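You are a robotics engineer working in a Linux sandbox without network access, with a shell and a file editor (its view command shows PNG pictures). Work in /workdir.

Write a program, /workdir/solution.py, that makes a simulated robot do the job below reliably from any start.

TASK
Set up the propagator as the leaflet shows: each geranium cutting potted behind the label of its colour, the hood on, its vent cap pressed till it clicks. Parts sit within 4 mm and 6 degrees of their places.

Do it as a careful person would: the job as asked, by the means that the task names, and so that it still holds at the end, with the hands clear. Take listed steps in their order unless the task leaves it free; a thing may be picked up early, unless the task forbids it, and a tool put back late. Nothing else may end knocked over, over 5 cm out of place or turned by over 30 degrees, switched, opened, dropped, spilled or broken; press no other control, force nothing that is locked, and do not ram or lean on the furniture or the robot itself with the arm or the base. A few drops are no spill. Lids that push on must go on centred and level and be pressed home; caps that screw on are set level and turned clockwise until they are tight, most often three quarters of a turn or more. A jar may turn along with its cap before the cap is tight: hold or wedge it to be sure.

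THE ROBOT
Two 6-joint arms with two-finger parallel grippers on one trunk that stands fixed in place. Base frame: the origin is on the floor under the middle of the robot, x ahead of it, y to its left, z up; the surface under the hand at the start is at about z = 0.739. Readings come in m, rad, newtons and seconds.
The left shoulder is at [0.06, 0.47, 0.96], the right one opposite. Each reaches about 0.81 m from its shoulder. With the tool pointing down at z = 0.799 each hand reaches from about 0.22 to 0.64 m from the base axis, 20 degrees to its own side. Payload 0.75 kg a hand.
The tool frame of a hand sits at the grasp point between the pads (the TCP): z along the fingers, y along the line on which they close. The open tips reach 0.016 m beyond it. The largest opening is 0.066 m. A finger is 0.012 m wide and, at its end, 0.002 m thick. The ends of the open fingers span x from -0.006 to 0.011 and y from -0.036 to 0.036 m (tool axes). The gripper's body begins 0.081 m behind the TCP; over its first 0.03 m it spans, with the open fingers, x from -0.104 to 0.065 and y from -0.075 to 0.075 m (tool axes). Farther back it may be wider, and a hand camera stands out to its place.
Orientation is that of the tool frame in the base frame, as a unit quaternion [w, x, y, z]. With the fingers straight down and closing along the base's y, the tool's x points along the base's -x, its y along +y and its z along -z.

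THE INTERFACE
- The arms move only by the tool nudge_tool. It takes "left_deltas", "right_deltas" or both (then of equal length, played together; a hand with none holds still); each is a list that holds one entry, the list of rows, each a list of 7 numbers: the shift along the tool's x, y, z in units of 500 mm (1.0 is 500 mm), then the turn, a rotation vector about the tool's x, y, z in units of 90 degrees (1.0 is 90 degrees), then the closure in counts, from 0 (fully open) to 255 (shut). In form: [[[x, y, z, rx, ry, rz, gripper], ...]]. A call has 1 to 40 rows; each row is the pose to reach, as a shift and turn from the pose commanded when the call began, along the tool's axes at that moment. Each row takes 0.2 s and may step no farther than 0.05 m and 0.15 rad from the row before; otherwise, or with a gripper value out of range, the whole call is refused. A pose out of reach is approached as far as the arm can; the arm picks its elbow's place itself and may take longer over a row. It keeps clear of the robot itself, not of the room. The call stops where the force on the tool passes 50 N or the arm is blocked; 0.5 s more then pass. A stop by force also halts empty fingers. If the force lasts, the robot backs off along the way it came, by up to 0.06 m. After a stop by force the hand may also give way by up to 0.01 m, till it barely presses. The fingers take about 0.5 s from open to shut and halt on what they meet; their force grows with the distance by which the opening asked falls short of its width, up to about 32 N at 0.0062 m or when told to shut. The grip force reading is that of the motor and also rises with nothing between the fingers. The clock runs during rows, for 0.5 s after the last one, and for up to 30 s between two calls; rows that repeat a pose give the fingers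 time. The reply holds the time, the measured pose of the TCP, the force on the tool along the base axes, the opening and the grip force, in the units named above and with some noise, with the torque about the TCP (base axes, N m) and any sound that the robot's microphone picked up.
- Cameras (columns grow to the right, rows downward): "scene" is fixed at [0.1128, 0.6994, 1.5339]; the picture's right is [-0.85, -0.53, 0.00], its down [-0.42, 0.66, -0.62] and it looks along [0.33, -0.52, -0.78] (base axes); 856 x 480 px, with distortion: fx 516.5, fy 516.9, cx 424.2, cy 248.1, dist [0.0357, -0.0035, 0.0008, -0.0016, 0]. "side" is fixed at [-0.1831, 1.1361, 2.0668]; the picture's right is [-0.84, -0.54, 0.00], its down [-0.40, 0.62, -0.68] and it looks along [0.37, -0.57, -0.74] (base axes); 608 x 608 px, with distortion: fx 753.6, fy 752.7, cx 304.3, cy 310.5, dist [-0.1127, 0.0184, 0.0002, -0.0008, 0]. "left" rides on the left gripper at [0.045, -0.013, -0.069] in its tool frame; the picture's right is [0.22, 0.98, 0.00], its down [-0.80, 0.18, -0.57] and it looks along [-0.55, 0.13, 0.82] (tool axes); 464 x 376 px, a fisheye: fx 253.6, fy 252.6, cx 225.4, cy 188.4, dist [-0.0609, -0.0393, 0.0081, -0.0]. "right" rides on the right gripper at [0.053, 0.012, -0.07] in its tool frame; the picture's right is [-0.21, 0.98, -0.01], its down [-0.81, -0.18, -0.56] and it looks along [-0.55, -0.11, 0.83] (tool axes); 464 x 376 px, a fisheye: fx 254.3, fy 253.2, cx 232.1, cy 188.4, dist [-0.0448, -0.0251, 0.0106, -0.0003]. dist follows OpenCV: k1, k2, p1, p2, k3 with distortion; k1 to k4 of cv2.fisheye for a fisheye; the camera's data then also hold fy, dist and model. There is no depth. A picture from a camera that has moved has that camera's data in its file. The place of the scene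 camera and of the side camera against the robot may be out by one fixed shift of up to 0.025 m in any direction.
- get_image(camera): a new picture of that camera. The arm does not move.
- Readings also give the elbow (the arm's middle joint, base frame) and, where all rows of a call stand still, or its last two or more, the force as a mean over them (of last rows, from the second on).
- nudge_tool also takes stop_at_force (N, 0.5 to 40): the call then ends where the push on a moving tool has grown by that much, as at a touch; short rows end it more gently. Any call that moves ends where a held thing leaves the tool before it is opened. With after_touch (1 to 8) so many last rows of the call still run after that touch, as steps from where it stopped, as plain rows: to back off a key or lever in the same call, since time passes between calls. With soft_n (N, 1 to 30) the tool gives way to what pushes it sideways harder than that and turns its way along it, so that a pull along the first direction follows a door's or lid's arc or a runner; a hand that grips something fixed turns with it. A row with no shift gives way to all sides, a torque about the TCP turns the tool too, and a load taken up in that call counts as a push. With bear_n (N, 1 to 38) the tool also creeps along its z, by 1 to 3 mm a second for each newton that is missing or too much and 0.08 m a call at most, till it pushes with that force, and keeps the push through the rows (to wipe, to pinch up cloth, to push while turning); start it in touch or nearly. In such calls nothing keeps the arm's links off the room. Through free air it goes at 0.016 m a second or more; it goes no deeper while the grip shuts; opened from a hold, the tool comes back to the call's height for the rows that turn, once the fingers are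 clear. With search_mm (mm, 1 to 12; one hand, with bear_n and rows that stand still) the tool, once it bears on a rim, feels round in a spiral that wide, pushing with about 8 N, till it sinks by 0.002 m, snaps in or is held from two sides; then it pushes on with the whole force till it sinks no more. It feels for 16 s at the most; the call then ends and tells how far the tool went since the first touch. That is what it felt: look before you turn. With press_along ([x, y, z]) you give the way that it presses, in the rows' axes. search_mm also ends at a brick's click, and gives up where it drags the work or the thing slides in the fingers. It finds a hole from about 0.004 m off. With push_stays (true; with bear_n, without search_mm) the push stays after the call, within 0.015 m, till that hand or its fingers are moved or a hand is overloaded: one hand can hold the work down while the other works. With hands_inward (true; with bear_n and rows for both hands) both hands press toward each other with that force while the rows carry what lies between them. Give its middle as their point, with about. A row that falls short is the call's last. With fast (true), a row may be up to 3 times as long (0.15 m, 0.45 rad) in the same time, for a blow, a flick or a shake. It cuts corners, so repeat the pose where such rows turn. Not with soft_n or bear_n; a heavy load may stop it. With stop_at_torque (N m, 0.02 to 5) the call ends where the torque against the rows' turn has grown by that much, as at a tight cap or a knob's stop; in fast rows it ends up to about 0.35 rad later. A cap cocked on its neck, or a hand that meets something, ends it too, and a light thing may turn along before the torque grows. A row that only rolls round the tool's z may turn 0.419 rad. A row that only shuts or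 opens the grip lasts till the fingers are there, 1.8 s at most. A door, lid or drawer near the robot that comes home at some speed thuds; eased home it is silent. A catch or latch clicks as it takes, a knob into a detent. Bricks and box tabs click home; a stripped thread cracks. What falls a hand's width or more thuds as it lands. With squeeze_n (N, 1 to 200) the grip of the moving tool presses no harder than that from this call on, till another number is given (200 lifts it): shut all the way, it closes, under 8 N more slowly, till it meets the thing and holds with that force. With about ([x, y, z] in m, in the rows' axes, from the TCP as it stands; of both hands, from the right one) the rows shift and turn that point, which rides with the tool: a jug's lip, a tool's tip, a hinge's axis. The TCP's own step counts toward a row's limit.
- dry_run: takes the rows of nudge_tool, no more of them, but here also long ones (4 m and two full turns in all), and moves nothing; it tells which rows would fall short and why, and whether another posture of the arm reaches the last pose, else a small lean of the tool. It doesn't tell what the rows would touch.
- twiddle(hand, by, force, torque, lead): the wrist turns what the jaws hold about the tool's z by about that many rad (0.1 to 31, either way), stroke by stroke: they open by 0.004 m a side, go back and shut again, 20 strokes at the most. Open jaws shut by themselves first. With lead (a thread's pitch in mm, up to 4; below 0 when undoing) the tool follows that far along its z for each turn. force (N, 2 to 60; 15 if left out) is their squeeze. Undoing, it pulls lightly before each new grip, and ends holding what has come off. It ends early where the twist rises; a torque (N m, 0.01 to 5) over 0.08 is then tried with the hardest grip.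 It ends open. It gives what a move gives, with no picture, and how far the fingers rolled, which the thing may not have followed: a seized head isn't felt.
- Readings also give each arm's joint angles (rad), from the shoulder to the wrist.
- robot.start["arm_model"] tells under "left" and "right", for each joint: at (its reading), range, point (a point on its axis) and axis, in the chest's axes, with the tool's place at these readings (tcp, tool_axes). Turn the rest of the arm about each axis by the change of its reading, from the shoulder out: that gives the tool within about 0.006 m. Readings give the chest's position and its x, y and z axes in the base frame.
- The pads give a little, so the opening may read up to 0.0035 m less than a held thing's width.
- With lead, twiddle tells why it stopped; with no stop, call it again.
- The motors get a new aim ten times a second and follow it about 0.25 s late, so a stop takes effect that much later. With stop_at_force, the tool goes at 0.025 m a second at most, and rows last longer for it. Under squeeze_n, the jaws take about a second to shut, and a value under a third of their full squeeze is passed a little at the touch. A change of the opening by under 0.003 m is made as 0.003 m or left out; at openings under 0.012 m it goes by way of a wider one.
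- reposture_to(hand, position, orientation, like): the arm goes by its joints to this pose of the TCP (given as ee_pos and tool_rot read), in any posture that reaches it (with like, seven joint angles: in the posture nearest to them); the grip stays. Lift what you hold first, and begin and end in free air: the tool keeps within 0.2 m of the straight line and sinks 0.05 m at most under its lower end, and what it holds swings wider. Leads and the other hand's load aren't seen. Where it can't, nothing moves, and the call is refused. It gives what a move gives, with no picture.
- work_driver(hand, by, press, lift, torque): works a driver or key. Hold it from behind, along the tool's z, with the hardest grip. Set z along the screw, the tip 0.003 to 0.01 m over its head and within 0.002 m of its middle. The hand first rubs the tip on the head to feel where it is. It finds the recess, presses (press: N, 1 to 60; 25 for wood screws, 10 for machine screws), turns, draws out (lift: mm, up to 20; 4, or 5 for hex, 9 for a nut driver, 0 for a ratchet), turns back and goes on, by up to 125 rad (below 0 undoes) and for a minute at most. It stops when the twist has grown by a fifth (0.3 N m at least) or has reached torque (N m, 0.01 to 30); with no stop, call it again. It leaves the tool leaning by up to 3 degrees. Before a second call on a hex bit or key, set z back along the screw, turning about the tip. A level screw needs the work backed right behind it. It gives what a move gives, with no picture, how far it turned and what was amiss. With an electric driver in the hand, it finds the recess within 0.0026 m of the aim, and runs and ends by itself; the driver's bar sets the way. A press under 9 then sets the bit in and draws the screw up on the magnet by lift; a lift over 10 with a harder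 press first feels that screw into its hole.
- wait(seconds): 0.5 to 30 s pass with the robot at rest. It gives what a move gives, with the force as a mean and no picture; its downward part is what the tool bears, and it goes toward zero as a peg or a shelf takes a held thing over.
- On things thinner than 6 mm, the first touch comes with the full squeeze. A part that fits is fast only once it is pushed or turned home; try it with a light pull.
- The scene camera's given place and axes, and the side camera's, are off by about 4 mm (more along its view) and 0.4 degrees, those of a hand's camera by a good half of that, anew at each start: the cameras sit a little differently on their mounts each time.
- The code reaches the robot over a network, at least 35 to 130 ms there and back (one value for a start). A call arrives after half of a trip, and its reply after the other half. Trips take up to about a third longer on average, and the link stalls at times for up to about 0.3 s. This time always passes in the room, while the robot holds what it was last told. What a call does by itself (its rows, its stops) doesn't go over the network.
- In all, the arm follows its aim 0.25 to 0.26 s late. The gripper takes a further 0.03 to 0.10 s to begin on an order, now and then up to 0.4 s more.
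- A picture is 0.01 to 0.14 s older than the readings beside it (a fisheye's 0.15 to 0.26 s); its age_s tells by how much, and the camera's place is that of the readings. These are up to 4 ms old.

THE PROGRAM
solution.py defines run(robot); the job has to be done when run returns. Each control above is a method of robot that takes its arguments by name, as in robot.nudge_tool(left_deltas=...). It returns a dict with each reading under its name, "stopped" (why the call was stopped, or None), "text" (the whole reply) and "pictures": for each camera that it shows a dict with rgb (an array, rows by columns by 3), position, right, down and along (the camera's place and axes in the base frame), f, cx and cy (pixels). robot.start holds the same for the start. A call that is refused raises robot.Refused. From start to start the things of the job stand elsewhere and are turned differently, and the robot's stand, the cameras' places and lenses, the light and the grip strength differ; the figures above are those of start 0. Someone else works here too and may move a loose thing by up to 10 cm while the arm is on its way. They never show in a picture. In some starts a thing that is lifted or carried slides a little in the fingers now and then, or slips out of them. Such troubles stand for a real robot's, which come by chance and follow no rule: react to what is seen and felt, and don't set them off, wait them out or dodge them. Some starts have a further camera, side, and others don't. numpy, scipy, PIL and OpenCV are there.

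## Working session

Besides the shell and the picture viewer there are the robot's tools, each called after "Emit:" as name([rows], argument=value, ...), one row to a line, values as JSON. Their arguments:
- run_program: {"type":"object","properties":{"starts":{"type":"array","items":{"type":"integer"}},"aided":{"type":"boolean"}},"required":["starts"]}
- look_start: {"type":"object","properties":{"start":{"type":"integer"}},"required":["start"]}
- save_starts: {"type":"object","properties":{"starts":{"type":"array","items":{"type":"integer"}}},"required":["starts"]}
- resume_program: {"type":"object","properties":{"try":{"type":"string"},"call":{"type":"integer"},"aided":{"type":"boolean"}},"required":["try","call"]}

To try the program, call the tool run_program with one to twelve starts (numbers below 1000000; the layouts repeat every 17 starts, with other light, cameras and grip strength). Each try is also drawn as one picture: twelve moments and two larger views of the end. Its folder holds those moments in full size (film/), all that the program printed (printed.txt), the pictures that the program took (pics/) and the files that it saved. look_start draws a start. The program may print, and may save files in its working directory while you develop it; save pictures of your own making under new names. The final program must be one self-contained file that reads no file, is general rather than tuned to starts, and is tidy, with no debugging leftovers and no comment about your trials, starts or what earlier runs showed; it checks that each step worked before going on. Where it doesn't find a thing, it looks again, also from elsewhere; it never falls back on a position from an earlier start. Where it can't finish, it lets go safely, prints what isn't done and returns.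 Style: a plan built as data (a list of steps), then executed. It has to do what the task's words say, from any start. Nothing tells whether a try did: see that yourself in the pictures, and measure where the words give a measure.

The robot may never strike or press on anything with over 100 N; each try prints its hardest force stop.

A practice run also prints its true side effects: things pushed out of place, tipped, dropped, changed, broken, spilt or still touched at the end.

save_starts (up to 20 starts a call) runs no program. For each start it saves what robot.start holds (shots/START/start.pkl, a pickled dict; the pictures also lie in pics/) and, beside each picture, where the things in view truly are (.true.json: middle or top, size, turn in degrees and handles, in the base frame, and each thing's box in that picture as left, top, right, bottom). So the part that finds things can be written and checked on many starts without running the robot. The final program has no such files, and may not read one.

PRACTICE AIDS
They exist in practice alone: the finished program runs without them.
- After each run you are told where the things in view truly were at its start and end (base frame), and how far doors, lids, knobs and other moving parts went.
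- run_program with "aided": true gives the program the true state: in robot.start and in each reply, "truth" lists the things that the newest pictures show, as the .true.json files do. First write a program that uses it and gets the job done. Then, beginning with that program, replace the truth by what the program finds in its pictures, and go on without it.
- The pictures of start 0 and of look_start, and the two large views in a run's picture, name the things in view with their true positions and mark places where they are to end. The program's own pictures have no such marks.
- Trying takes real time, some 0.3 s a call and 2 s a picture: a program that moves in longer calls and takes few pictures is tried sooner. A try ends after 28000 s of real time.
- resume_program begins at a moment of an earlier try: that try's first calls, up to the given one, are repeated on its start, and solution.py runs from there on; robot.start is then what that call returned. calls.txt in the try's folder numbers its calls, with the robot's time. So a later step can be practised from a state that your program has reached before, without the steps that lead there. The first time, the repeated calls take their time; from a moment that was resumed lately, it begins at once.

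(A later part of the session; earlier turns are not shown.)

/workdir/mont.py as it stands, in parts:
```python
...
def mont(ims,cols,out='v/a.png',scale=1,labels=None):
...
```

View /workdir/runs/047_start210/film.png

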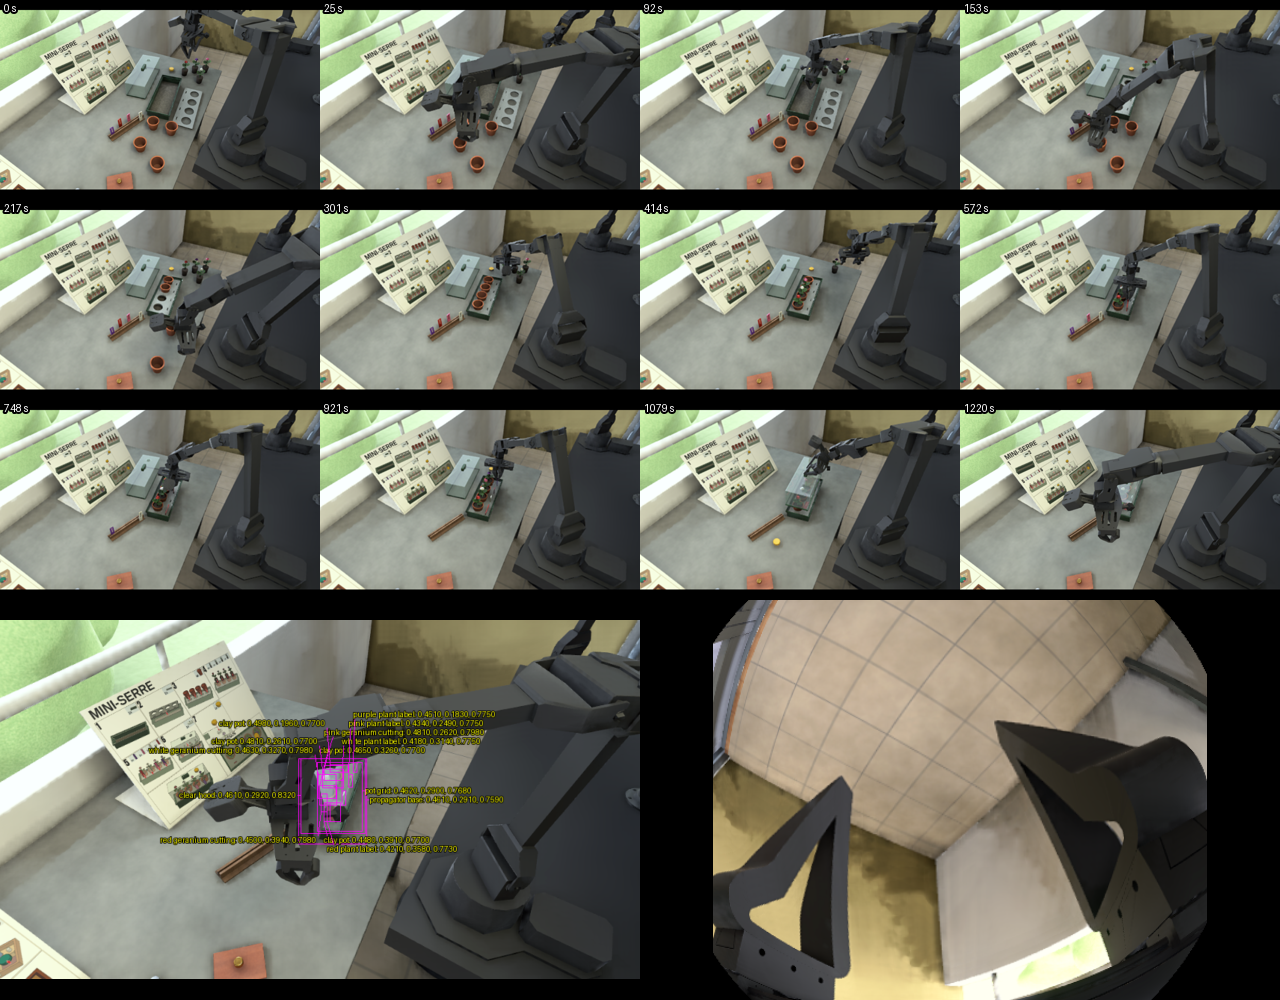

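View /workdir/runs/047_start205/film.png

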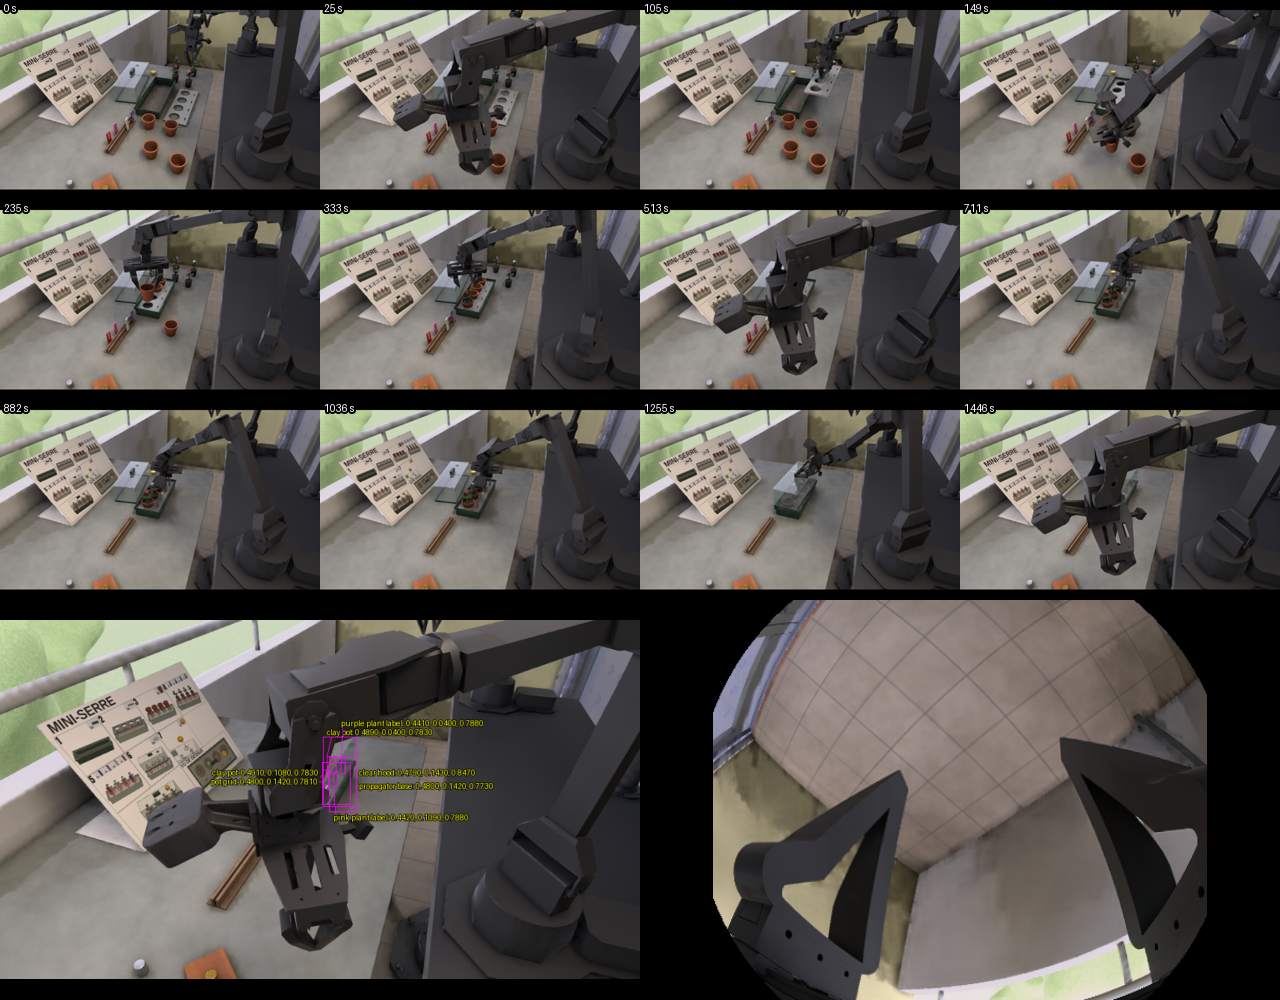

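```bash
cd /workdir; cat src/75_worker.py src/80_plan.py; ls runs/047_start210 runs/047_start210/pics | head -30
```

```text
# ---------------------------------------------------------------- taking and seating parts

CORNERS = np.array([(1, 1, 1), (-1, -1, 1), (1, -1, 1), (-1, 1, 1)])
BERTH = 2 * MM  # by which a label is kept off the rack's rail: a jolt to the rack would topple the others
SLOT_MOUTH = 28  # mm above a label's seat
PRESSES = (8, 14, 20, 26, 32, 38)


class Insertion:
    """One try at bringing a held part into its seat, with a corner leading."""

    def __init__(self, hold, facing, attempt):
        self.arm, self.seat, self.facing = hold.arm, hold.seat, facing
        self.part = part = hold.arm.held
        self.kind = kind = part.kind
        self.axes = turn(Z * heading(inverse(part.pose) @ self.arm.tool.pose) * (kind.turns == ROUND))
        self.extent = np.r_[part.foot()[:, :2].max(0), 0]
        self.leading = sorted(CORNERS, key=self._strain)[attempt % 2]
        self.trim = np.zeros(3)  # a correction made by the whole arm
        self.sway = np.zeros(3)  # one made by the wrist alone: a shoulder that turned back would lift the part off

    def _goal(self, corner, height, along=0.0, across=0.0, cant_along=0.0, cant_across=0.0):
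        world, tip = self.part.world, corner * self.extent
        cant = rotation(np.cross(Z, corner * (cant_along, cant_across, 0)) * DEG)
        place = corner * (along, across, height) * MM * world.size
        return self.seat.pose(world) @ self.facing @ self.axes @ pose(place + tip, cant) @ pose(-tip) @ self.axes.T

    def _strain(self, corner):
        return -self.arm.leeway(self.arm.tool_for(self._goal(corner, *self.kind.way_in[0])))

    def _tool_at(self, stage):
        goal = self._goal(self.leading, *stage)
        tool = pose(self.trim) @ self.arm.tool_for(goal)
        wrist = moved(tool, -Z * HAND)
        reach = goal[:3, 3] - wrist
        return pose(wrist, rotation(arc(reach, reach + self.sway))) @ pose(-wrist) @ tool

    def _move(self, speed, *stages):
        self.arm.follow([self._tool_at(stage) for stage in stages], speed, touching=True)

    def _miss(self, stage):
        return moved((self.part.pose - self._goal(self.leading, *stage)) @ self.axes, self.leading * self.extent)

    def _steer(self, stage):
        if self.kind.probes:
            self.sway[:2] = np.clip(self.sway - 0.8 * self._miss(stage), -8 * MM, 8 * MM)[:2]

    def _over_mouth(self):
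        return moved(inverse(self._goal(self.leading, SLOT_MOUTH)) @ self.part.pose, self.part.foot())[:, 2].min()

    def _correct_depth(self, excess):
        """Touch shows the part lower than thought: it is off along the line of sight, where the camera can't tell."""
        sight = unit(self.part.pose[:3, 3] - self.arm.camera().pose[:3, 3])
        shift = sight * max(-2 * MM, excess) / max(0.6, -sight[2])
        self.part.local = pose(shift @ self.arm.tool.pose[:3, :3]) @ self.part.local

    def line_up(self, look):
        """Come down to the first stage, again and again until the part stops where it should."""
        hover = self.kind.way_in[0]
        for gain in (0.7, 0.5, 0.4):
            self._move(GENTLE, (hover[0] + 14, *hover[1:]), hover)
            if self.kind in (LABEL, CAP):
                look()
            self.trim -= gain * self._miss(hover)
            if np.abs(self._miss(hover) @ (self.part.pose @ self.axes)[:3, :2]).max() < self.kind.play * MM:
                break

    def feel_for_slot(self):
        """Rub the leading corner over the surface until it sinks."""
        heights = []
        for stage in self.kind.probes:
            self._move(CREEP, self.kind.probes[0])
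            heights.append(self._over_mouth())
            if heights[-1] < max(-5 * MM, np.median(heights) - 2.7 * MM):
                break
            self._steer(stage)
        if len(heights) > 2:
            self._correct_depth(np.median(heights))

    def sweep(self):
        deepest = self.trim[2] - self.kind.play * MM
        for stage in self.kind.way_in[1:]:
            self._move(CREEP, stage)
            self._steer(stage)
            self.trim[2] = max(deepest, self.trim[2] - 0.7 * self._miss(stage)[2])

    def lower(self):
        """Go straight down to where the part is let go. False if it is held up."""
        kind, level = self.kind, self.kind.way_in[-1][0]
        for height in np.linspace(level, kind.release, math.ceil((level - kind.release) / 10) + 1)[1:]:
            if kind.probes and self._over_mouth() > -2 * MM:
                return False
            self._move(GENTLE, (height,))
            self._steer((height,))
            if self.seat.height_of(self.part) > (height * self.part.world.size + 4.5) * MM:
                if kind.probes:
                    self._correct_depth(self._over_mouth())
                return False
        return True


class Worker:
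    def __init__(self, world):
        self.world = world
        self.lookout = Lookout(world)
        self.hold = self.origin = None

    def take(self, part, hold):
        """Grip a part and lift it, unless it turns out to have moved."""
        world, arm = self.world, hold.arm
        aside = world.off_groove(part)
        berth = unit(aside) * BERTH * (np.linalg.norm(aside) > 6 * MM)

        def short_of_it(distance):
            tool = part.pose @ hold.tipping @ hold.tool
            sunk = world.table.pose[2, 3] - 2 * MM - lowest(hand_parts(tool, 0))
            return pose(berth + Z * max(0.0, sunk)) @ tool @ pose(-Z * distance * MM)

        def has_moved(doubt):
            before = part.middle
            self.lookout.check(world.picture(arm.side), part, doubt)
            return np.linalg.norm(part.middle - before) > (4 + 3 * doubt) * MM

        world.make_room(arm)
        arm.open_to(WIDEST)
        arm.travel(arm.facing(part.middle, short_of_it(0), 0.22))
        if has_moved(4):
            return
        arm.open_to(hold.grip.opening * MM)
        arm.travel(short_of_it(60))
        if has_moved(1):
            return
        arm.follow([short_of_it(22)])
        if has_moved(1):
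            return
        for _ in range(3):
            for distance in (9, 0):
                arm.follow([short_of_it(distance)], GENTLE)
            if gap_between(arm.tool.pose, short_of_it(0))[0] < 3 * MM:
                break
        arm.shut(part.kind.squeeze)
        if not -5 < arm.gap / MM - hold.grip.width * world.size < 3 or arm.gap < 0.7 * MM:
            part.lose()
            raise Trouble(f"the fingers missed the {part.name}")
        shortfall = (inverse(arm.tool.pose) @ part.pose @ hold.tipping @ hold.tool)[:3, 3] * [1, 0, 1]
        self.hold, arm.held = hold, part
        for each in world.arms.values():
            each.clicked = False
        self.origin = Seat(world.table, inverse(world.table.pose) @ part.pose)
        part.put(arm.tool, pose(shortfall) @ inverse(hold.tool), np.zeros(6))
        slide = choose_slide(world, arm)
        if len(slide) > 1:
            self.origin.local = slide[-1] @ inverse(slide[0]) @ self.origin.local
            arm.follow(slide, GENTLE, touching=True)
        arm.follow([pose(3 * berth + Z * height) @ slide[-1] for height in (0.01, 0.04)], GENTLE)
        self.watch(3)

    def watch(self, doubt, target=None):
        """Look at the held part, and at what is to take it."""
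        arm = self.hold.arm
        picture = self.world.picture(arm.side)
        if target:
            self.lookout.check(picture, target.root(), doubt)
        if arm.held.kind is not CUTTING:
            arm.held.doubt(doubt / 2, doubt)
            self.world.track(picture, arm.held)

    def insert(self, facing, attempt):
        """Lower the held part into its seat along its way in. True if it went home."""
        insertion = Insertion(self.hold, facing, attempt)
        insertion.line_up(lambda: self.watch(0.15, self.hold.seat.parent))
        insertion.feel_for_slot()
        insertion.sweep()
        return insertion.lower()

    def is_over(self, seat):
        distance, angle = gap_between(self.hold.arm.held.pose, seat.pose(self.world))
        return distance < 0.05 and angle < 0.3

    def deliver(self):
        world, hold = self.world, self.hold
        arm, part, seat = hold.arm, hold.arm.held, hold.seat
        obstacles = world.obstacles(part, seat.parent)

        def drawbacks(facing):
            tool = arm.tool_for(raised(seat.pose(world), part.kind.release * MM) @ facing)
            return awkwardness(arm, tool, hold.grip.parting * MM, obstacles), -arm.leeway(tool)

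        def above(height):
            return arm.tool_for(raised(seat.pose(world), height * MM) @ facing)

        facing = np.eye(4) if seat is self.origin else min(part.turns(), key=drawbacks)
        world.make_room(arm)
        if seat.parent is world.table:
            if not self.is_over(seat):
                arm.travel(above(25))
            self.watch(1)
            for height in (8, -1):
                arm.follow([above(height)], GENTLE, touching=height < 0)
        else:
            outlook = part.kind.way_in[0][0] + 30
            arm.travel(above(outlook))
            for attempt in range(6):
                self.watch(3 if attempt else 2, seat.parent)
                if self.insert(facing, attempt):
                    break
                if part.kind is HOOD and attempt == 2:  # it works loose in the fingers: rest it on the lip
                    break
                arm.follow([raised(arm.tool.pose, 0.02), above(outlook)])
            else:
                seat.parent.root().lose()
                raise Trouble(f"the {part.name} doesn't go into its place")
        part.lay(seat.parent, seat.pose(world) @ facing)
        self.hold = arm.held = None
        arm.let_go(hold.grip.parting * MM)
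        part.doubt(3, 3)
        self.lookout.confirm(arm, [part])

    def is_seated(self, part, seat):
        if part.parent is not seat.parent or not part.root().parent:
            return False
        off = inverse(seat.pose(self.world)) @ part.pose
        return max(math.hypot(*off[:2, 3]), seat.height_of(part)) < 4 * MM and lean(off) < 6 * DEG

    def survey(self):
        self.lookout.first_survey()
        return True

    def seat(self, part, seat):
        if not self.hold and not self.is_seated(part, seat):
            hold = choose_route(self.world, part, seat)
            if not hold.arm:
                part.lose()
                raise Trouble(f"no hand can get at the {part.name}")
            self.take(part, hold)
        if self.hold:
            self.deliver()
        return self.is_seated(part, seat)

    def stage(self, part, seat, foreseen):
        """Bring a part to a handier place if other parts, once seated, would stand in the way."""
        if not self.hold:
            if abs(heading(inverse(seat.pose(self.world)) @ part.pose)) > 90 * DEG:  # turning it round can wait
                seat = Seat(seat.parent, seat.local @ turn(Z * math.pi))
            hold = choose_route(self.world, part, seat, DETOUR / 5, foreseen)
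            if not hold.arm or hold.seat is seat:
                return True
            self.take(part, hold)
        if not self.hold:
            return False
        self.deliver()
        return True

    def inspect(self, part):
        """Look once more at a part and its riders. What isn't seen there is lost, for the next steps to mend."""
        arm = min(self.world.arms.values(), key=lambda each: np.linalg.norm(each.shoulder[:3, 3] - part.middle))
        self.world.make_room(arm)
        arm.travel(arm.view(part.middle, distance=0.25))
        for each in part.family():
            each.doubt(2, 1)
        with contextlib.suppress(Trouble):
            self.lookout.confirm(arm, part.family())
        return True

    def press(self, part):
        """Press on the middle of a part with the shut fingertips, harder and harder until it clicks."""
        world = self.world

        def over(height, yaw, pitch):
            return hand_pose(moved(part.model, Z * part.shape.corners[:, 2].max()) + Z * height * MM, yaw, pitch)

        obstacles = world.obstacles(part)
        arm, *attitude = min(itertools.product(world.arms.values(), np.arange(0, 360, 15) * DEG, PITCHES),
                             key=lambda way: awkwardness(way[0], over(0, *way[1:]), 0, obstacles))
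        world.make_room(arm)
        arm.open_to(WIDEST)
        arm.travel(over(40, *attitude))
        part.doubt(1, 2)
        self.lookout.check(world.picture(arm.side), part.root(), 1)
        arm.shut(32)
        for height in (15, 3):
            arm.follow([over(height, *attitude)], GENTLE)
        arm.press_down(PRESSES)
        arm.travel(over(60, *attitude))
        arm.open_to(WIDEST)
        part.doubt(3, 3)
        self.lookout.confirm(arm, [part])
        return any(each.clicked for each in world.arms.values())

    def put_back(self):
        self.hold.seat = self.origin
        self.deliver()

    def withdraw(self):
        if self.hold:
            self.put_back()
        for arm in self.world.arms.values():
            arm.park()
        return True

    def recover(self):
        """Free the hands of what they no longer hold or couldn't lift, and look for what has gone astray."""
        if self.hold and self.hold.arm.gap / MM < max(0.7, self.hold.grip.width - 15):
            self.hold.arm.held.lose()
            self.hold.arm.held = self.hold = None
        if self.hold and self.is_over(self.origin):
            self.put_back()
        for arm in self.world.arms.values():
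            if not arm.held:
                arm.open_to(WIDEST)
        self.lookout.find_again()


# ---------------------------------------------------------------- the job

ATTEMPTS = 8


@dataclass
class Step:
    action: str  # a method of Worker, which tells whether the step is seen to be done
    arguments: tuple = ()

    def parts(self):
        return [each.parent if isinstance(each, Seat) else each for each in self.arguments[:2]]

    def __str__(self):
        return " ".join([self.action, *(part.name for part in self.parts()[:1])])


def make_plan(world):
    """The leaflet's steps. The labels that stand freest on the rack, and could topple, come first."""
    parts, row = world.parts, list(zip(LEAFLET_ORDER, PLACES))

    def on(part, parent, *place):
        return parts[part], Seat(parts[parent], pose(np.array(place) * MM))

    grid = on("grid", "base", 0, 0, 28)
    pots = [on(f"{colour} pot", "grid", x, POT_ROW, -20) for colour, x in row[::-1]]
    cuttings = [on(f"{colour} cutting", f"{colour} pot", 0, 0, 4.5) for colour, _ in row]
    labels = [on(f"{colour} label", "grid", x, LABEL_ROW, -20) for colour, x in row[::-1]]
    labels.sort(key=lambda job: -np.linalg.norm(world.off_groove(job[0])))
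    hood, cap = on("hood", "base", 0, 0, 40), on("cap", "hood", VENT, 0, 93)
    return [
        *(Step("seat", job) for job in (grid, *pots)),
        Step("stage", (*hood, cuttings)),
        *(Step("seat", job) for job in (*cuttings, *labels)),
        Step("stage", (*on("cap", "base", VENT, 0, 133), [hood])),
        Step("inspect", (parts["grid"],)),
        *(Step("seat", job) for job in (grid, *pots, *cuttings, *labels, hood)),
        Step("inspect", (parts["hood"],)),
        *(Step("seat", job) for job in (hood, cap)),
        Step("press", (parts["cap"],)),
    ]


def carry_out(worker, step):
    """Work at a step until it is seen to be done. False if that doesn't come about."""
    def is_ready():
        return all(part.root().parent for part in step.parts())

    troubled = False
    worker.lookout.vouched.clear()
    for _ in range(ATTEMPTS):
        try:
            if troubled or not is_ready():
                worker.recover()
            troubled = False
            if is_ready() and getattr(worker, step.action)(*step.arguments):
                return True
        except (Trouble, worker.world.robot.Refused) as trouble:
            print(f"{step}: {trouble}")
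            troubled = True
    return False


def run(robot):
    worker = Worker(World(robot))
    carry_out(worker, Step("survey"))
    plan = make_plan(worker.world)
    left_over = list(itertools.dropwhile(lambda step: carry_out(worker, step), plan))
    carry_out(worker, Step("withdraw"))
    print("Not done: " + ", ".join(dict.fromkeys(map(str, left_over))) if left_over else "The propagator is set up.")
runs/047_start210:
calls.txt
film
film.png
pics
printed.txt
solution.py

runs/047_start210/pics:
000_left.json
000_left.png
000_right.json
000_right.png
000_scene.json
000_scene.png
000_side.json
000_side.png
001_scene.json
001_scene.png
002_side.json
002_side.png
012_scene.json
012_scene.png
013_side.json
013_side.png
017_right.json
017_right.png
020_right.json
020_right.png
022_right.json
```

```bash
cd /workdir && cat mont.py; cat src/65_lookout.py; ls runs/047_start210/pics/*.png | sed 's/.*\///; s/.png//' | tr '\n' ' '; head -5 runs/047_start210/calls.txt
```

```text
import sys,cv2,numpy as np,glob,os
def mont(ims,cols,out='v/a.png',scale=1,labels=None):
    g=[]
    h=max(i.shape[0] for i in ims); w=max(i.shape[1] for i in ims)
    for k,im in enumerate(ims):
        c=np.zeros((h,w,3),np.uint8); c[:im.shape[0],:im.shape[1]]=im
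        if scale!=1: c=cv2.resize(c,None,fx=scale,fy=scale,interpolation=cv2.INTER_CUBIC if scale>1 else cv2.INTER_AREA)
        if labels: cv2.putText(c,str(labels[k]),(4,18),0,0.6,(0,255,255),2)
        g.append(c)
    while len(g)%cols: g.append(np.zeros_like(g[0]))
    cv2.imwrite(out,np.vstack([np.hstack(g[k:k+cols]) for k in range(0,len(g),cols)]))
if __name__=='__main__':
    run=glob.glob('runs/%03d_*'%int(sys.argv[1]))[0]; cols=int(sys.argv[2]); sc=float(sys.argv[3])
    fs=[glob.glob(f'{run}/pics/%03d_*.png'%int(a))[0] for a in sys.argv[4:]]
    mont([cv2.imread(f) for f in fs],cols,scale=sc,labels=[os.path.basename(f)[:-4] for f in fs])
AHEAD = np.array([0.5, 0.15, TABLE_HEIGHT])
# Where each hand's camera is aimed, from the base's middle (m), with the hand's swerve and pitch (degrees).
OUTLOOKS = {
    "right": [(-0.07, -0.1, 0, 0), (-0.13, -0.22, 0, 10), (-0.09, -0.22, 55, -10), (-0.02, -0.24, -55, 10),
              (0.08, -0.22, 0, 15)],
    "left": [(-0.07, 0.1, 0, 0), (0.12, 0, 0, 15), (0.05, 0.15, -55, 10), (-0.02, 0.2, 55, -10),
             (0.08, 0.3, 0, -10), (0.06, 0.28, -65, -15)],
}
SEARCH_SPOTS = ((0, 0, 0), (-0.1, 0.12, 0), (0.05, -0.15, 0))  # from where a lost part was last known to be
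SEARCH_ATTITUDES = ((-60, -5), (0, -20), (60, -5))


class Lookout:
    """Finds the parts, at first and whenever one is not where it was thought to be."""

    def __init__(self, world):
        self.world = world
        self.blank = world.belief.mean.copy(), world.belief.cov.copy()
        self.vouched = set()  # parts that were missed during this step, yet turned out not to have moved

    def fixed_pictures(self):
        for arm in self.world.arms.values():
            arm.park()
        return [self.world.picture(camera) for camera in sorted(self.world.fixed_cameras)]

    def picture_of(self, arm, point, swerve, pitch, distance=0.3):
        self.world.make_room(arm)
        arm.travel(arm.view(point, swerve * DEG, pitch * DEG, distance))
        return self.world.picture(arm.side)

    def first_survey(self):
        """Calibrate all cameras on the large parts, then find the rest in all pictures together."""
        world, base = self.world, self.world.parts["base"]
        pictures = [*map(world.picture, sorted(world.fixed_cameras)), *self.fixed_pictures()]
        self.calibrate(pictures)
        for side, outlooks in OUTLOOKS.items():
            for x, y, swerve, pitch in outlooks:
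                middle = base.middle if base.parent else AHEAD
                pictures.append(self.picture_of(world.arms[side], middle + [x, y, 0], swerve, pitch))
                self.register(pictures[-1])
        dice = np.random.default_rng(0)
        orders = [pictures, pictures[::-1], *(dice.permutation(pictures) for _ in range(3))]
        self.calibrate(max(orders, key=self.calibrate))
        for side, picture in {each.name: each for each in pictures if each.name in world.arms}.items():
            world.fit(picture, world.arms[side].fingers_in(picture))
        self.find(pictures, [part for part in world.parts.values() if not part.parent])
        feet = [moved(part.model, part.shape.corners)[:, :2] for part in world.known()]
        if feet:
            world.tabletop = ConvexHull(np.vstack(feet)).equations

    def calibrate(self, pictures):
        """Register pictures from scratch and tell how well they then agree. An early mismatch spoils the later fits."""
        world = self.world
        world.belief.mean, world.belief.cov = map(np.copy, self.blank)
        for part in world.parts.values():
            part.parent = None
        for picture in pictures:
            self.register(picture)
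        world.forget_jitter()
        fits = [Fit(world, picture, world.known()).refine((2,)) for picture in pictures]
        return sum((fit.support[part] - WELL_SEEN) * edges.share.sum()
                   for fit in fits for part, edges in fit.edges.items())

    def register(self, picture):
        """Fit a picture to the known parts, and take up further landmarks that it shows beyond doubt."""
        world = self.world
        known = world.known()
        world.forget_jitter()
        if known and (world.fit(picture, known, WELL_SEEN) or 0) < WELL_SEEN:
            return
        for part in world.parts.values():
            if part.kind in (BASE, GRID, POT) and not part.parent:
                survey = Survey(world, [picture], world.known())
                score, place = survey.search(part, [part.rest()], *self.whereabouts(part))[0]
                self.suppose(part, place)
                fit = Fit(world, picture, [part]).search()
                part.doubt(40, 15)
                if score > CONVINCING and fit.refine().support.get(part, 0) > max(0.65, part.kind.visibility):
                    fit.accept()
                else:
                    part.parent = None

    def whereabouts(self, part):
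        """A point and a radius within which a part is to be expected."""
        parts = self.world.parts
        if part.last_parent:
            return part.last_pose[:3, 3], 0.2
        if part.kind is LABEL and parts["rack"].parent:
            return parts["rack"].middle, 0.13
        return (parts["base"].middle, 0.42) if parts["base"].parent else (AHEAD, 0.5)

    def find(self, pictures, parts, fallen=False):
        """Take up those parts whose colours and edges agree with the pictures at some pose."""
        world, belief = self.world, self.world.belief
        survey = Survey(world, pictures, world.standing())
        for part in parts:
            levels = {RACK_PLATE * (part.kind is LABEL), *[0, 36] * fallen}
            candidates = []
            for tilt in (0, *part.kind.tumbles * fallen):
                candidates += survey.search(part, [part.rest(tilt, level) for level in levels], *self.whereabouts(part))
            if part.last_parent in world.known():
                self.suppose(part, part.last_pose)
                candidates.insert(0, (survey.score(part) + CONVINCING, part.last_pose))
            twins = [other.middle for other in world.standing() if other.kind is part.kind and other is not part]
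            before, best, to_beat = (belief.mean, belief.cov), None, CONVINCING + WELL_SEEN
            for score, place in candidates:
                if score > max(CONVINCING / 2, to_beat - 1):
                    belief.mean, belief.cov = map(np.copy, before)
                    support = self.adopt(pictures, part, place)
                    is_taken = any(np.linalg.norm(twin - part.middle) < 15 * MM for twin in twins)
                    is_seen = support > min(WELL_SEEN, part.kind.visibility) or place is part.last_pose
                    if score + support > to_beat and is_seen and not is_taken:
                        best, to_beat = place, score + support
            belief.mean, belief.cov = before
            part.parent = None
            if best is not None:
                self.adopt(pictures, part, best)
                if part.kind is LABEL and not is_upright(best) and survey.is_reversed(part):
                    other_end = pose(2 * part.middle - part.pose[:3, 3], part.pose[:3, :3])
                    self.adopt(pictures, part, other_end @ turn(X * math.pi))
                if part.kind is HOOD and part.parent is world.table and survey.has_vent_at_other_end(part):
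                    part.lay(world.table, part.pose @ turn(Z * math.pi))
                    part.doubt(3, 1)
                survey.allow_for([part])

    def suppose(self, part, place):
        world, rack = self.world, self.world.parts["rack"]
        is_on_rack = rack.parent and np.linalg.norm(place[:3, 3] - rack.middle) < 0.1
        if part.kind is LABEL and is_upright(place) and is_on_rack:
            place = pose(place[:3, 3], rack.pose[:3, :3])
        if part.kind in (BASE, HOOD) and place[:3, 0] @ (part.last_pose[:3, 0] if part.last_parent else -Y) < 0:
            place = place @ turn(Z * math.pi)
        part.lay(part.last_parent if place is part.last_pose else world.table, place)
        part.doubt(4, 300 / part.shape.radius)

    def adopt(self, pictures, part, place):
        """Take a part to be near a pose and fit it to the closest pictures. Gives the share of its edges found."""
        def coarseness(picture):
            return np.linalg.norm(picture.camera.pose[:3, 3] - part.middle) / picture.focal[0]

        self.suppose(part, place)
        supports = []
        for picture in sorted(pictures, key=coarseness):
            self.world.forget_jitter()
            support = self.world.fit(picture, part.family(), part.kind.visibility) if len(supports) < 5 else None
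            supports += [] if support is None else [support]
        return sum(supports) / max(2, len(supports))

    def colour_score(self, pictures, part):
        others = [other for other in self.world.known() if other is not part]
        return Survey(self.world, pictures, others).score(part)

    def check(self, picture, part, doubt):
        """Follow a part that may have moved by about so many mm, or give it up as lost."""
        part.doubt(doubt, doubt / (5 if part.kind is BASE else 2))
        tracked = self.world.track(picture, part)
        if not tracked and part not in self.vouched:
            needed = 0.1 if tracked is None else 0.4 if part.kind.visibility < WELL_SEEN else math.inf
            if self.colour_score([picture], part) < needed:
                part.lose()
                raise Trouble(f"the {part.name} is not where it was")
        return picture

    def shows(self, picture, part):
        support = Fit(self.world, picture, [part]).refine().support.get(part, 0)
        return support > part.kind.visibility + 0.1 or self.colour_score([picture], part) > 0.4

    def confirm(self, arm, parts):
        """See that parts are where they should be, from further sides if need be. Those that aren't are lost."""
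        root = parts[0].root()
        try:
            for swerve in (None, -40, 40, 0):
                if swerve is None:
                    picture = self.world.picture(arm.side)
                else:
                    picture = self.picture_of(arm, parts[0].middle, swerve, 0, 0.22)
                self.check(picture, root, 2)
                parts = [part for part in parts if not self.shows(picture, part)]
                if not parts:
                    return
            raise Trouble(f"the {parts[0].name} is not seen in its place")
        finally:
            for part in parts[::-1]:
                part.lose()

    def find_again(self):
        """Look for the parts whose places aren't known, from more and more sides."""
        world = self.world
        pictures = self.fixed_pictures()
        for part in world.parts.values():
            for offset in SEARCH_SPOTS:
                if part.parent or part.kind is RACK:
                    break
                point = self.whereabouts(part)[0] + offset
                point[2] = world.table.pose[2, 3] + 0.03
                free = [arm for arm in world.arms.values() if not arm.held]
                arm = min(free, key=lambda each: np.linalg.norm(each.shoulder[:3, 3] - point))
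                pictures += [self.picture_of(arm, point, swerve, pitch) for swerve, pitch in SEARCH_ATTITUDES]
                self.find(pictures, [part], fallen=bool(part.kind.tumbles))
                self.vouched.discard(part)
                if part.parent and part.last_parent and gap_between(part.pose, part.last_pose)[0] < 5 * MM:
                    self.vouched.add(part)


000_left 000_right 000_scene 000_side 001_scene 002_side 012_scene 013_side 017_right 020_right 022_right 025_right 027_right 032_left 035_left 037_left 040_left 042_left 045_left 048_left 051_left 054_left 060_left 066_left 079_left 082_left 084_left 086_left 092_left 096_left 106_left 108_left 110_left 113_left 119_left 122_left 132_left 135_left 137_left 139_left 145_left 148_left 158_left 161_left 163_left 165_left 171_left 174_left 184_left 186_left 189_left 191_left 197_left 202_left 210_left 213_left 216_left 218_left 223_left 227_left 235_left 239_left 242_left 244_left 249_left 253_left 261_left 263_left 267_left 269_left 274_left 277_left 286_left 288_left 291_left 293_left 299_left 303_left 305_left 323_left 325_left 345_left 347_left 369_left 371_left 393_left 395_left 397_left 412_left 415_left 418_left 420_left 425_left 428_left 430_left 446_left 448_left 451_left 453_left 459_left 463_left 465_left 488_left 491_left 494_left 496_left 501_left 506_left 508_left 532_left 534_left 537_left 539_left 544_left 548_left 555_left 557_left 559_left 561_left 564_left 566_left 570_left 573_left 575_left 580_left 583_left 585_left 597_left 600_left 602_left 605_left 607_left 613_left 618_left 628_left 640_left 643_left 645_left 648_left 650_left 655_left 658_left 660_left 662_left 671_left 673_left 689_left 1 0.3 s get_image
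2 0.4 s get_image
3 1.6 s nudge_tool
4 2.4 s reposture_to
5 6.0 s nudge_tool
```

```bash
cd /workdir && cat src/25_kit.py | sed -n 34,120p; cat src/55_scene.py
```

```text
def grid_shape():
    marks = [(rectangle((141, 51), 8, (30, 14)), "grid", "shade")]
    plate, around = [rectangle((134, 44), 8, (10, 4))], [rectangle((152, 62), 8, (6, 4))]
    for x in PLACES:
        marks.append((circle(24.1, 8, 20, (x, POT_ROW), -1), "grid", "shade"))
        marks.append((rectangle((9.5, 2), 8, (5, 1), (x, LABEL_ROW), -1), "grid", "slot"))
        plate.append(circle(3, 8, 2, (x, -22)))
        around.append(circle(15, 8, 6, (x, POT_ROW)))
    swatch = "pale", np.vstack(plate), np.vstack(around)
    return Shape(0.08, [box("grid", (-141, 141), (-51, 51), (0, 8))], marks, [swatch])


def pot_shape():
    solids = [Cone("clay", (18.7, 27.8), (0, 47.5), (20, 5)), Cone("clay", (28.5, 28.5), (47.5, 52), (32, 1))]
    wall = np.vstack([circle(22, 48, 10), circle(13, 8, 5)])
    around = np.vstack([circle(40, 48, 10), circle(34, 8, 6)])
    return Shape(0.3, solids, [(circle(23.5, 52, 24, outward=-1), "clay", "hollow")], [("clay", wall, around)])


def cutting_shape(colour):
    solids = [Cone("soil", (14.4, 19.8), (0, 40.6), (24, 6)), Cone("leaf", (4, 4), (40.6, 92)),
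              Cone("leaf", (21, 24), (57, 79)), Cone(colour, (11, 9), (92, 101))]
    return Shape(0.4, solids, swatches=[(colour, circle(3, 96, 4), circle(20, 96, 8)),
                                        ("dark", np.vstack([circle(9, 8, 5), circle(12, 30, 5)]), circle(36, 18, 10))])


def label_shape(colour):
    """A white label's face may be as grey as the table: it is known by its bright top."""
    def lines(ys, zs):
        return np.vstack([stroke((-8, y, z), (8, y, z), Z, 3) for y in ys for z in zs])

    solids = [box(colour, (-8.9, 8.9), (-1.45, 1.45), (0, 62), 4.2)]
    sides = [np.vstack([stroke((x, y, 30), (x, y, 85), Z, 3) for y in (-10, 10)]) for x in (-18, 18)]
    if colour != "white":
        return Shape(0.12, solids, swatches=[(colour, lines([0], (36, 50, 58, 62)), side) for side in sides])
    return Shape(0.12, solids, [(rectangle((8.9, 1.45), 62, (5, 1)), colour, "table")],
                 [("glint", lines([0], (60, 63)), side) for side in sides])


def hood_shape():
    solids = [*frame_of("band", (146.3, 56.3), (145.6, 55.6), (0, 7.8), 11),
              box("clear", (-146, 146), (-56, 56), (7.8, 96), 13),
              box("green", (-24, 24), (-6.8, 6.8), (96.6, 114.7), 4)]
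    vent = [(circle(12, 98, 24, (VENT, 0), -1), "clear", "shade"), (circle(16, 98, 24, (VENT, 0)), "clear", "table")]
    return Shape(0.5, solids, vent,
                 [("green", stroke((-22, 0, 108), (22, 0, 108), Z, 5), rectangle((40, 24), 108, (4, 2))),
                  ("clear", rectangle((134, 46), 96, (10, 4)), rectangle((165, 75), 96, (10, 4)))])


def cap_shape():
    solids = [Cone("yellow", (8.4, 8.4), (0, 7.3), (16, 1)), Cone("yellow", (15.5, 15.5), (7.3, 17.4), (28, 2))]
    return Shape(0.35, solids, swatches=[("yellow", circle(10, 13, 8), circle(25, 13, 10))])


def rack_shape():
    rails = [box("wood", (-100, 100), (side * 2, side * 8), (RACK_PLATE, 26)) for side in (-1, 1)]
    around = [rectangle((100, 36), 6, (8, 0)), *(stroke((x, -18, 6), (x, 18, 6), Z, 5) for x in (-116, 116))]
    return Shape(0.4, [box("wood", (-100, 100), (-20, 20), (0, RACK_PLATE), 9), *rails],
                 [(rectangle((100, 2), 26, (14, 0), outward=-1), "wood", "soil")],
                 [("wood", rectangle((94, 14), 6, (12, 2)), side) for side in around])


def finger_shape(side):
    """One finger in the tool's axes, its pad at y = 0."""
    def section(xs, ys, z):
        return corners_of(xs, side * np.array(ys), (z,))

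    tip, waist = section((-0.85, 9.1), (0, 1.68), 15.85), section((-16.47, 17.72), (4.29, 20.87), -28)
    root = [(x, side * y, z) for y in (5.8, 21.5)
            for x, z in ((-22, -44), (19, -41), (30, -50), (33, -57), (31, -64), (31, -81), (-19, -81), (-25, -57))]
    hip = section((-22.5, 21), (5.9, 21.5), -45)
    return Shape(0.1, [Hull("hand", tip + waist, 3), Hull("hand", waist + hip), Hull("hand", root)])


# ---------------------------------------------------------------- the table and what is on it

TABLE_HEIGHT = 0.739
LEAFLET_ORDER = ("red", "white", "pink", "purple")  # from the robot's left to its right
WELL_SEEN = 0.5
ROUND = 24


@dataclass(frozen=True)
class Grip:
    """Where the pads hold a thing (mm), the hand's yaw against it (degrees), and gaps between the pads (mm)."""
    point: tuple
    yaw: float
    width: float
    opening: float
    parting: float
    drawback: float = 0.0


@dataclass(frozen=True, eq=False)
class Kind:
    """How a kind of part is handled. Heights are mm above its seat.

    A stage of the way in tells where the leading corner is: its height, how far it is past its place along and
    across the part (mm), and by how many degrees it leads along and across."""
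    turns: int  # how many turns about its upright axis leave it the same
    grips: tuple = ()
    squeeze: float = 0.0
    pace: float = 0.15  # m/s at which it is carried
    heft: float = 0.0  # the load that it adds at the shoulder, as a share of the arm's own
    overhang: float = math.inf  # of the arm, up to which the shoulder is sure to lift it
    way_in: tuple = ()
    probes: tuple = ()  # stages that follow the first one until the corner sinks into its slot
    release: float = 0.0
    play: float = 2.0  # how far off it may be at the first stage
    visibility: float = WELL_SEEN  # the least share of its edges that a picture shows
    tumbles: tuple = ()  # tilts in which it comes to rest when it falls over


BASE = Kind(2, visibility=0.4)
RACK = Kind(2, visibility=0.4)
GRID = Kind(1, tuple(Grip((0, POT_ROW, 5.5), yaw, 20, 36, 30) for yaw in (90, -90)), squeeze=25,
            way_in=((16, -3, -3, 1.7, 5), (7.5, -3, -3, 1.7, 5), (7.5, 2.5, -3, 1.7, 5), (7.5, 1.7, -3, 0, 5),
                    (7.5, 1, 3, 0, 5), (6.5, 0.5, 1.7, 0, 0)),
            play=1.5, visibility=0.75)
POT = Kind(ROUND, (Grip((0, 0, 47), 0, 56, 66, 64),), squeeze=12, way_in=((33,),), release=2, tumbles=(78, 180))
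CUTTING = Kind(ROUND, (Grip((0, 0, 36), 0, 38, 62, 58),), squeeze=6, way_in=((52,),), release=22,
               visibility=0.4, tumbles=(83,))
LABEL = Kind(2, (Grip((0, 0, 54), 0, 3, 22, 10), Grip((0, 0, 54), 90, 18, 32, 26, drawback=20)), squeeze=30,
             way_in=((34, -2.5, 0, 13), (20, 1, 0, 13), (20, 1, 0, 12), (19.5, 1, 0, 9), (18, 0.5)),
             probes=tuple((21, -2, across, 13)
                          for across in (0, 0, 0, 0, -0.8, 0.8, 0.8, -0.8, -1.5, -1.5, 1.5, 1.5, 0)),
             release=2, visibility=0.4, tumbles=(90,))
HOOD = Kind(1, tuple(Grip((0, 0, 107), yaw + skew, 49, 64, 60, abs(skew))
                     for skew in (0, -16, 16) for yaw in (90, -90)),
            squeeze=32, pace=0.06, heft=0.5, overhang=0.475,
            way_in=((11, -6, -6, 2, 5), (3, -6, -6, 2, 5), (3, 5.5, -6, 2, 5), (0.5, 3.5, -6, 0, 5),
                    (0.5, 2, 4.5, 0, 5), (0.5, 1, 3)),
            play=3, visibility=0.3)
CAP = Kind(ROUND, (Grip((0, 0, 13), 0, 31, 48, 42),), squeeze=25,
           way_in=((9, -3.5, 0, 12), (1.5, -3.5, 0, 12), (1.5, 3, 0, 12), (1, 2)),
           release=-1, play=0.9, visibility=0.3, tumbles=(46, 180))


class Part(Thing):
    def __init__(self, world, name, shape, kind):
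        super().__init__(world, name, shape)
        self.kind = kind
        self.last_parent = self.last_pose = None

    def lose(self):
        if self.root().parent:
            for part in self.family():
                part.last_pose = part.pose
        self.last_parent, self.parent = self.parent or self.last_parent, None

    def foot(self):
        return self.shape.corners[self.shape.corners[:, 2] < 1] * MM * self.world.size

    def turns(self):
        return [turn(Z * angle) for angle in np.linspace(0, 2 * math.pi, self.kind.turns, endpoint=False)]

    def rest(self, tilt=0, height=0):
        """The part's pose, at the nominal size, when it rests with that tilt on a level so many mm over the table."""
        tilted = turn(X * tilt * DEG)
        corners = self.shape.solids[0].corners if self.kind is CUTTING else self.shape.corners
        return raised(tilted, (height - moved(tilted, corners)[:, 2].min()) * MM)

    def lay(self, parent, where):
        """Let the part ride on a parent, at a pose given in the base frame."""
        local = inverse(parent.pose) @ where
        local[:3, 3] /= self.world.size if isinstance(parent, Thing) else 1
        self.put(parent, local, np.zeros(6))

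    def doubt(self, shift, tilt):
        """Allow that the part has moved on its parent by about so many mm and degrees, in the ways that it can."""
        if self.parent is self.world.table and not is_upright(self.pose):
            about, freedom = pose(self.middle), [1, 1, 0.3, 0.3, 0.3, 1]
        elif self.parent is self.world.table:
            about, freedom = pose(self.middle), [1, 1, 0.3 * (self.kind is LABEL), 0, 0, 1]
        elif isinstance(self.parent, Thing):
            about, freedom = pose(self.middle), np.ones(6)
        else:
            about, freedom = self.parent.pose @ pose(FINGERTIP), [1, 0.3, 1, 0.6, 1, 0.3]
        step = inverse(self.pose) @ about
        axes = step[:3, :3]
        root = np.block([[axes, np.cross(step[:3, 3], axes.T).T], [0 * axes, axes]]) * spread(shift, tilt) * freedom
        root[5] *= self.kind.turns != ROUND
        self.belief.loosen(self.own, root)

    def family(self):
        """The part and all that rides on it."""
        return [self] + [rider for part in self.world.parts.values() if part.parent is self for rider in part.family()]

    def root(self):
        return self.parent.root() if isinstance(self.parent, Part) else self


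class World:
    def __init__(self, robot):
        self.robot = robot
        self.belief = belief = Belief()
        self.size_index = belief.add([0.03], 0.98)[0]
        height = belief.add([0.012], TABLE_HEIGHT)
        self.table = Frame(belief, height, lambda state: pose(Z * state[height]))
        self.tabletop = np.array([[0, 0, 1]])  # bounds of the area that is known to be table
        self.arms = {side: Arm(self, robot, side) for side in ("left", "right")}
        self.fixed_cameras = {name: self._fixed_camera(Picture(name, data))
                              for name, data in robot.start["pictures"].items() if name not in self.arms}
        colours = sorted(LEAFLET_ORDER, key="white".__eq__)
        kit = [("base", base_shape(), BASE), ("grid", grid_shape(), GRID),
               *((f"{colour} pot", pot_shape(), POT) for colour in colours),
               ("hood", hood_shape(), HOOD), ("rack", rack_shape(), RACK), ("cap", cap_shape(), CAP),
               *((f"{colour} cutting", cutting_shape(colour), CUTTING) for colour in colours),
               *((f"{colour} label", label_shape(colour), LABEL) for colour in colours)]
        self.parts = {name: Part(self, name, shape, kind) for name, shape, kind in kit}

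    def _fixed_camera(self, picture):
        error = self.belief.add(spread(13, 0.5))
        return Frame(self.belief, error, lambda state: picture.told @ twist(state[error]))

    @property
    def size(self):
        return self.belief.mean[self.size_index]

    def known(self):
        return [part for part in self.parts.values() if part.root().parent]

    def standing(self):
        return [part for part in self.known() if all(part is not arm.held for arm in self.arms.values())]

    def obstacles(self, *exempt):
        return [(part.shape, part.model) for part in self.standing() if part not in exempt]

    def ceiling(self):
        """A height that clears everything on the table, also what is out of sight."""
        tops = [moved(model, shape.corners)[:, 2].max() for shape, model in self.obstacles()]
        tallest = 0.16 if self.parts["hood"].parent is self.parts["base"] else 0.115
        return max([self.table.pose[2, 3] + tallest, *tops]) + 0.025

    def off_groove(self, label):
        """The way from the rack's groove to a label that stands on the rack."""
        rack = self.parts["rack"]
        if label.kind is not LABEL or not (rack.parent and label.parent and is_upright(label.pose)):
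            return np.zeros(3)
        return rack.pose[:3, 1] * (inverse(rack.pose) @ label.pose)[1, 3]

    def forget_jitter(self):
        for arm in self.arms.values():
            arm.forget_jitter()

    def make_room(self, arm):
        for other in self.arms.values():
            if other is not arm:
                other.park()

    def picture(self, camera):
        return self.situate(Picture(camera, self.robot.get_image(camera=camera)["pictures"][camera]))

    def situate(self, picture):
        picture.camera = self.fixed_cameras.get(picture.name) or self.arms[picture.name].camera()
        picture.screens = [part for arm in self.arms.values() for part in arm.screens(picture.name)]
        return picture

    def fit(self, picture, things, needed=0.0):
        """Fit things together, leaving out those that the picture doesn't bear out.

        Gives the share of their edges that was found, or None if they aren't in view."""
        fit = Fit(self, picture, things).search().refine()
        if not fit.edges:
            return None
        support = fit.support
        overall = np.average(list(support.values()), weights=[edges.share.sum() for edges in fit.edges.values()])
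        if overall >= needed:
            borne_out = [thing for thing in support if support[thing] >= min(WELL_SEEN, needed or 1)]
            if len(borne_out) < len(support):
                fit.keep(borne_out).refine((2.5, 2))
            if fit.edges:
                fit.accept()
        return overall

    def track(self, picture, part):
        """Follow a part and its riders, searching wider if need be. False if it is gone, None if out of view."""
        for shift, tilt, margin in ((0, 0, 0), (8, 4, 0.1)):
            cov = self.belief.cov.copy()
            part.doubt(shift, tilt)
            needed = part.kind.visibility + margin
            support = self.fit(picture, part.family(), needed)
            if support is None and not shift:
                return None
            if support is not None and support >= needed:
                return True
            self.belief.cov = cov
        return False
```

```bash
cd /workdir && cat > m2.py <<'E'
import sys,glob,os,cv2
from mont import mont
run='runs/'+sys.argv[1]; cols=int(sys.argv[2]); sc=float(sys.argv[3])
fs=[glob.glob(f'{run}/pics/%03d_*.png'%int(a))[0] for a in sys.argv[4:]]
mont([cv2.imread(f) for f in fs],cols,scale=sc,labels=[os.path.basename(f)[:-4] for f in fs])
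E
python m2.py 047_start210 3 1 393 395 397 412 446 488 532 564 566
```

```text
(no output)
```

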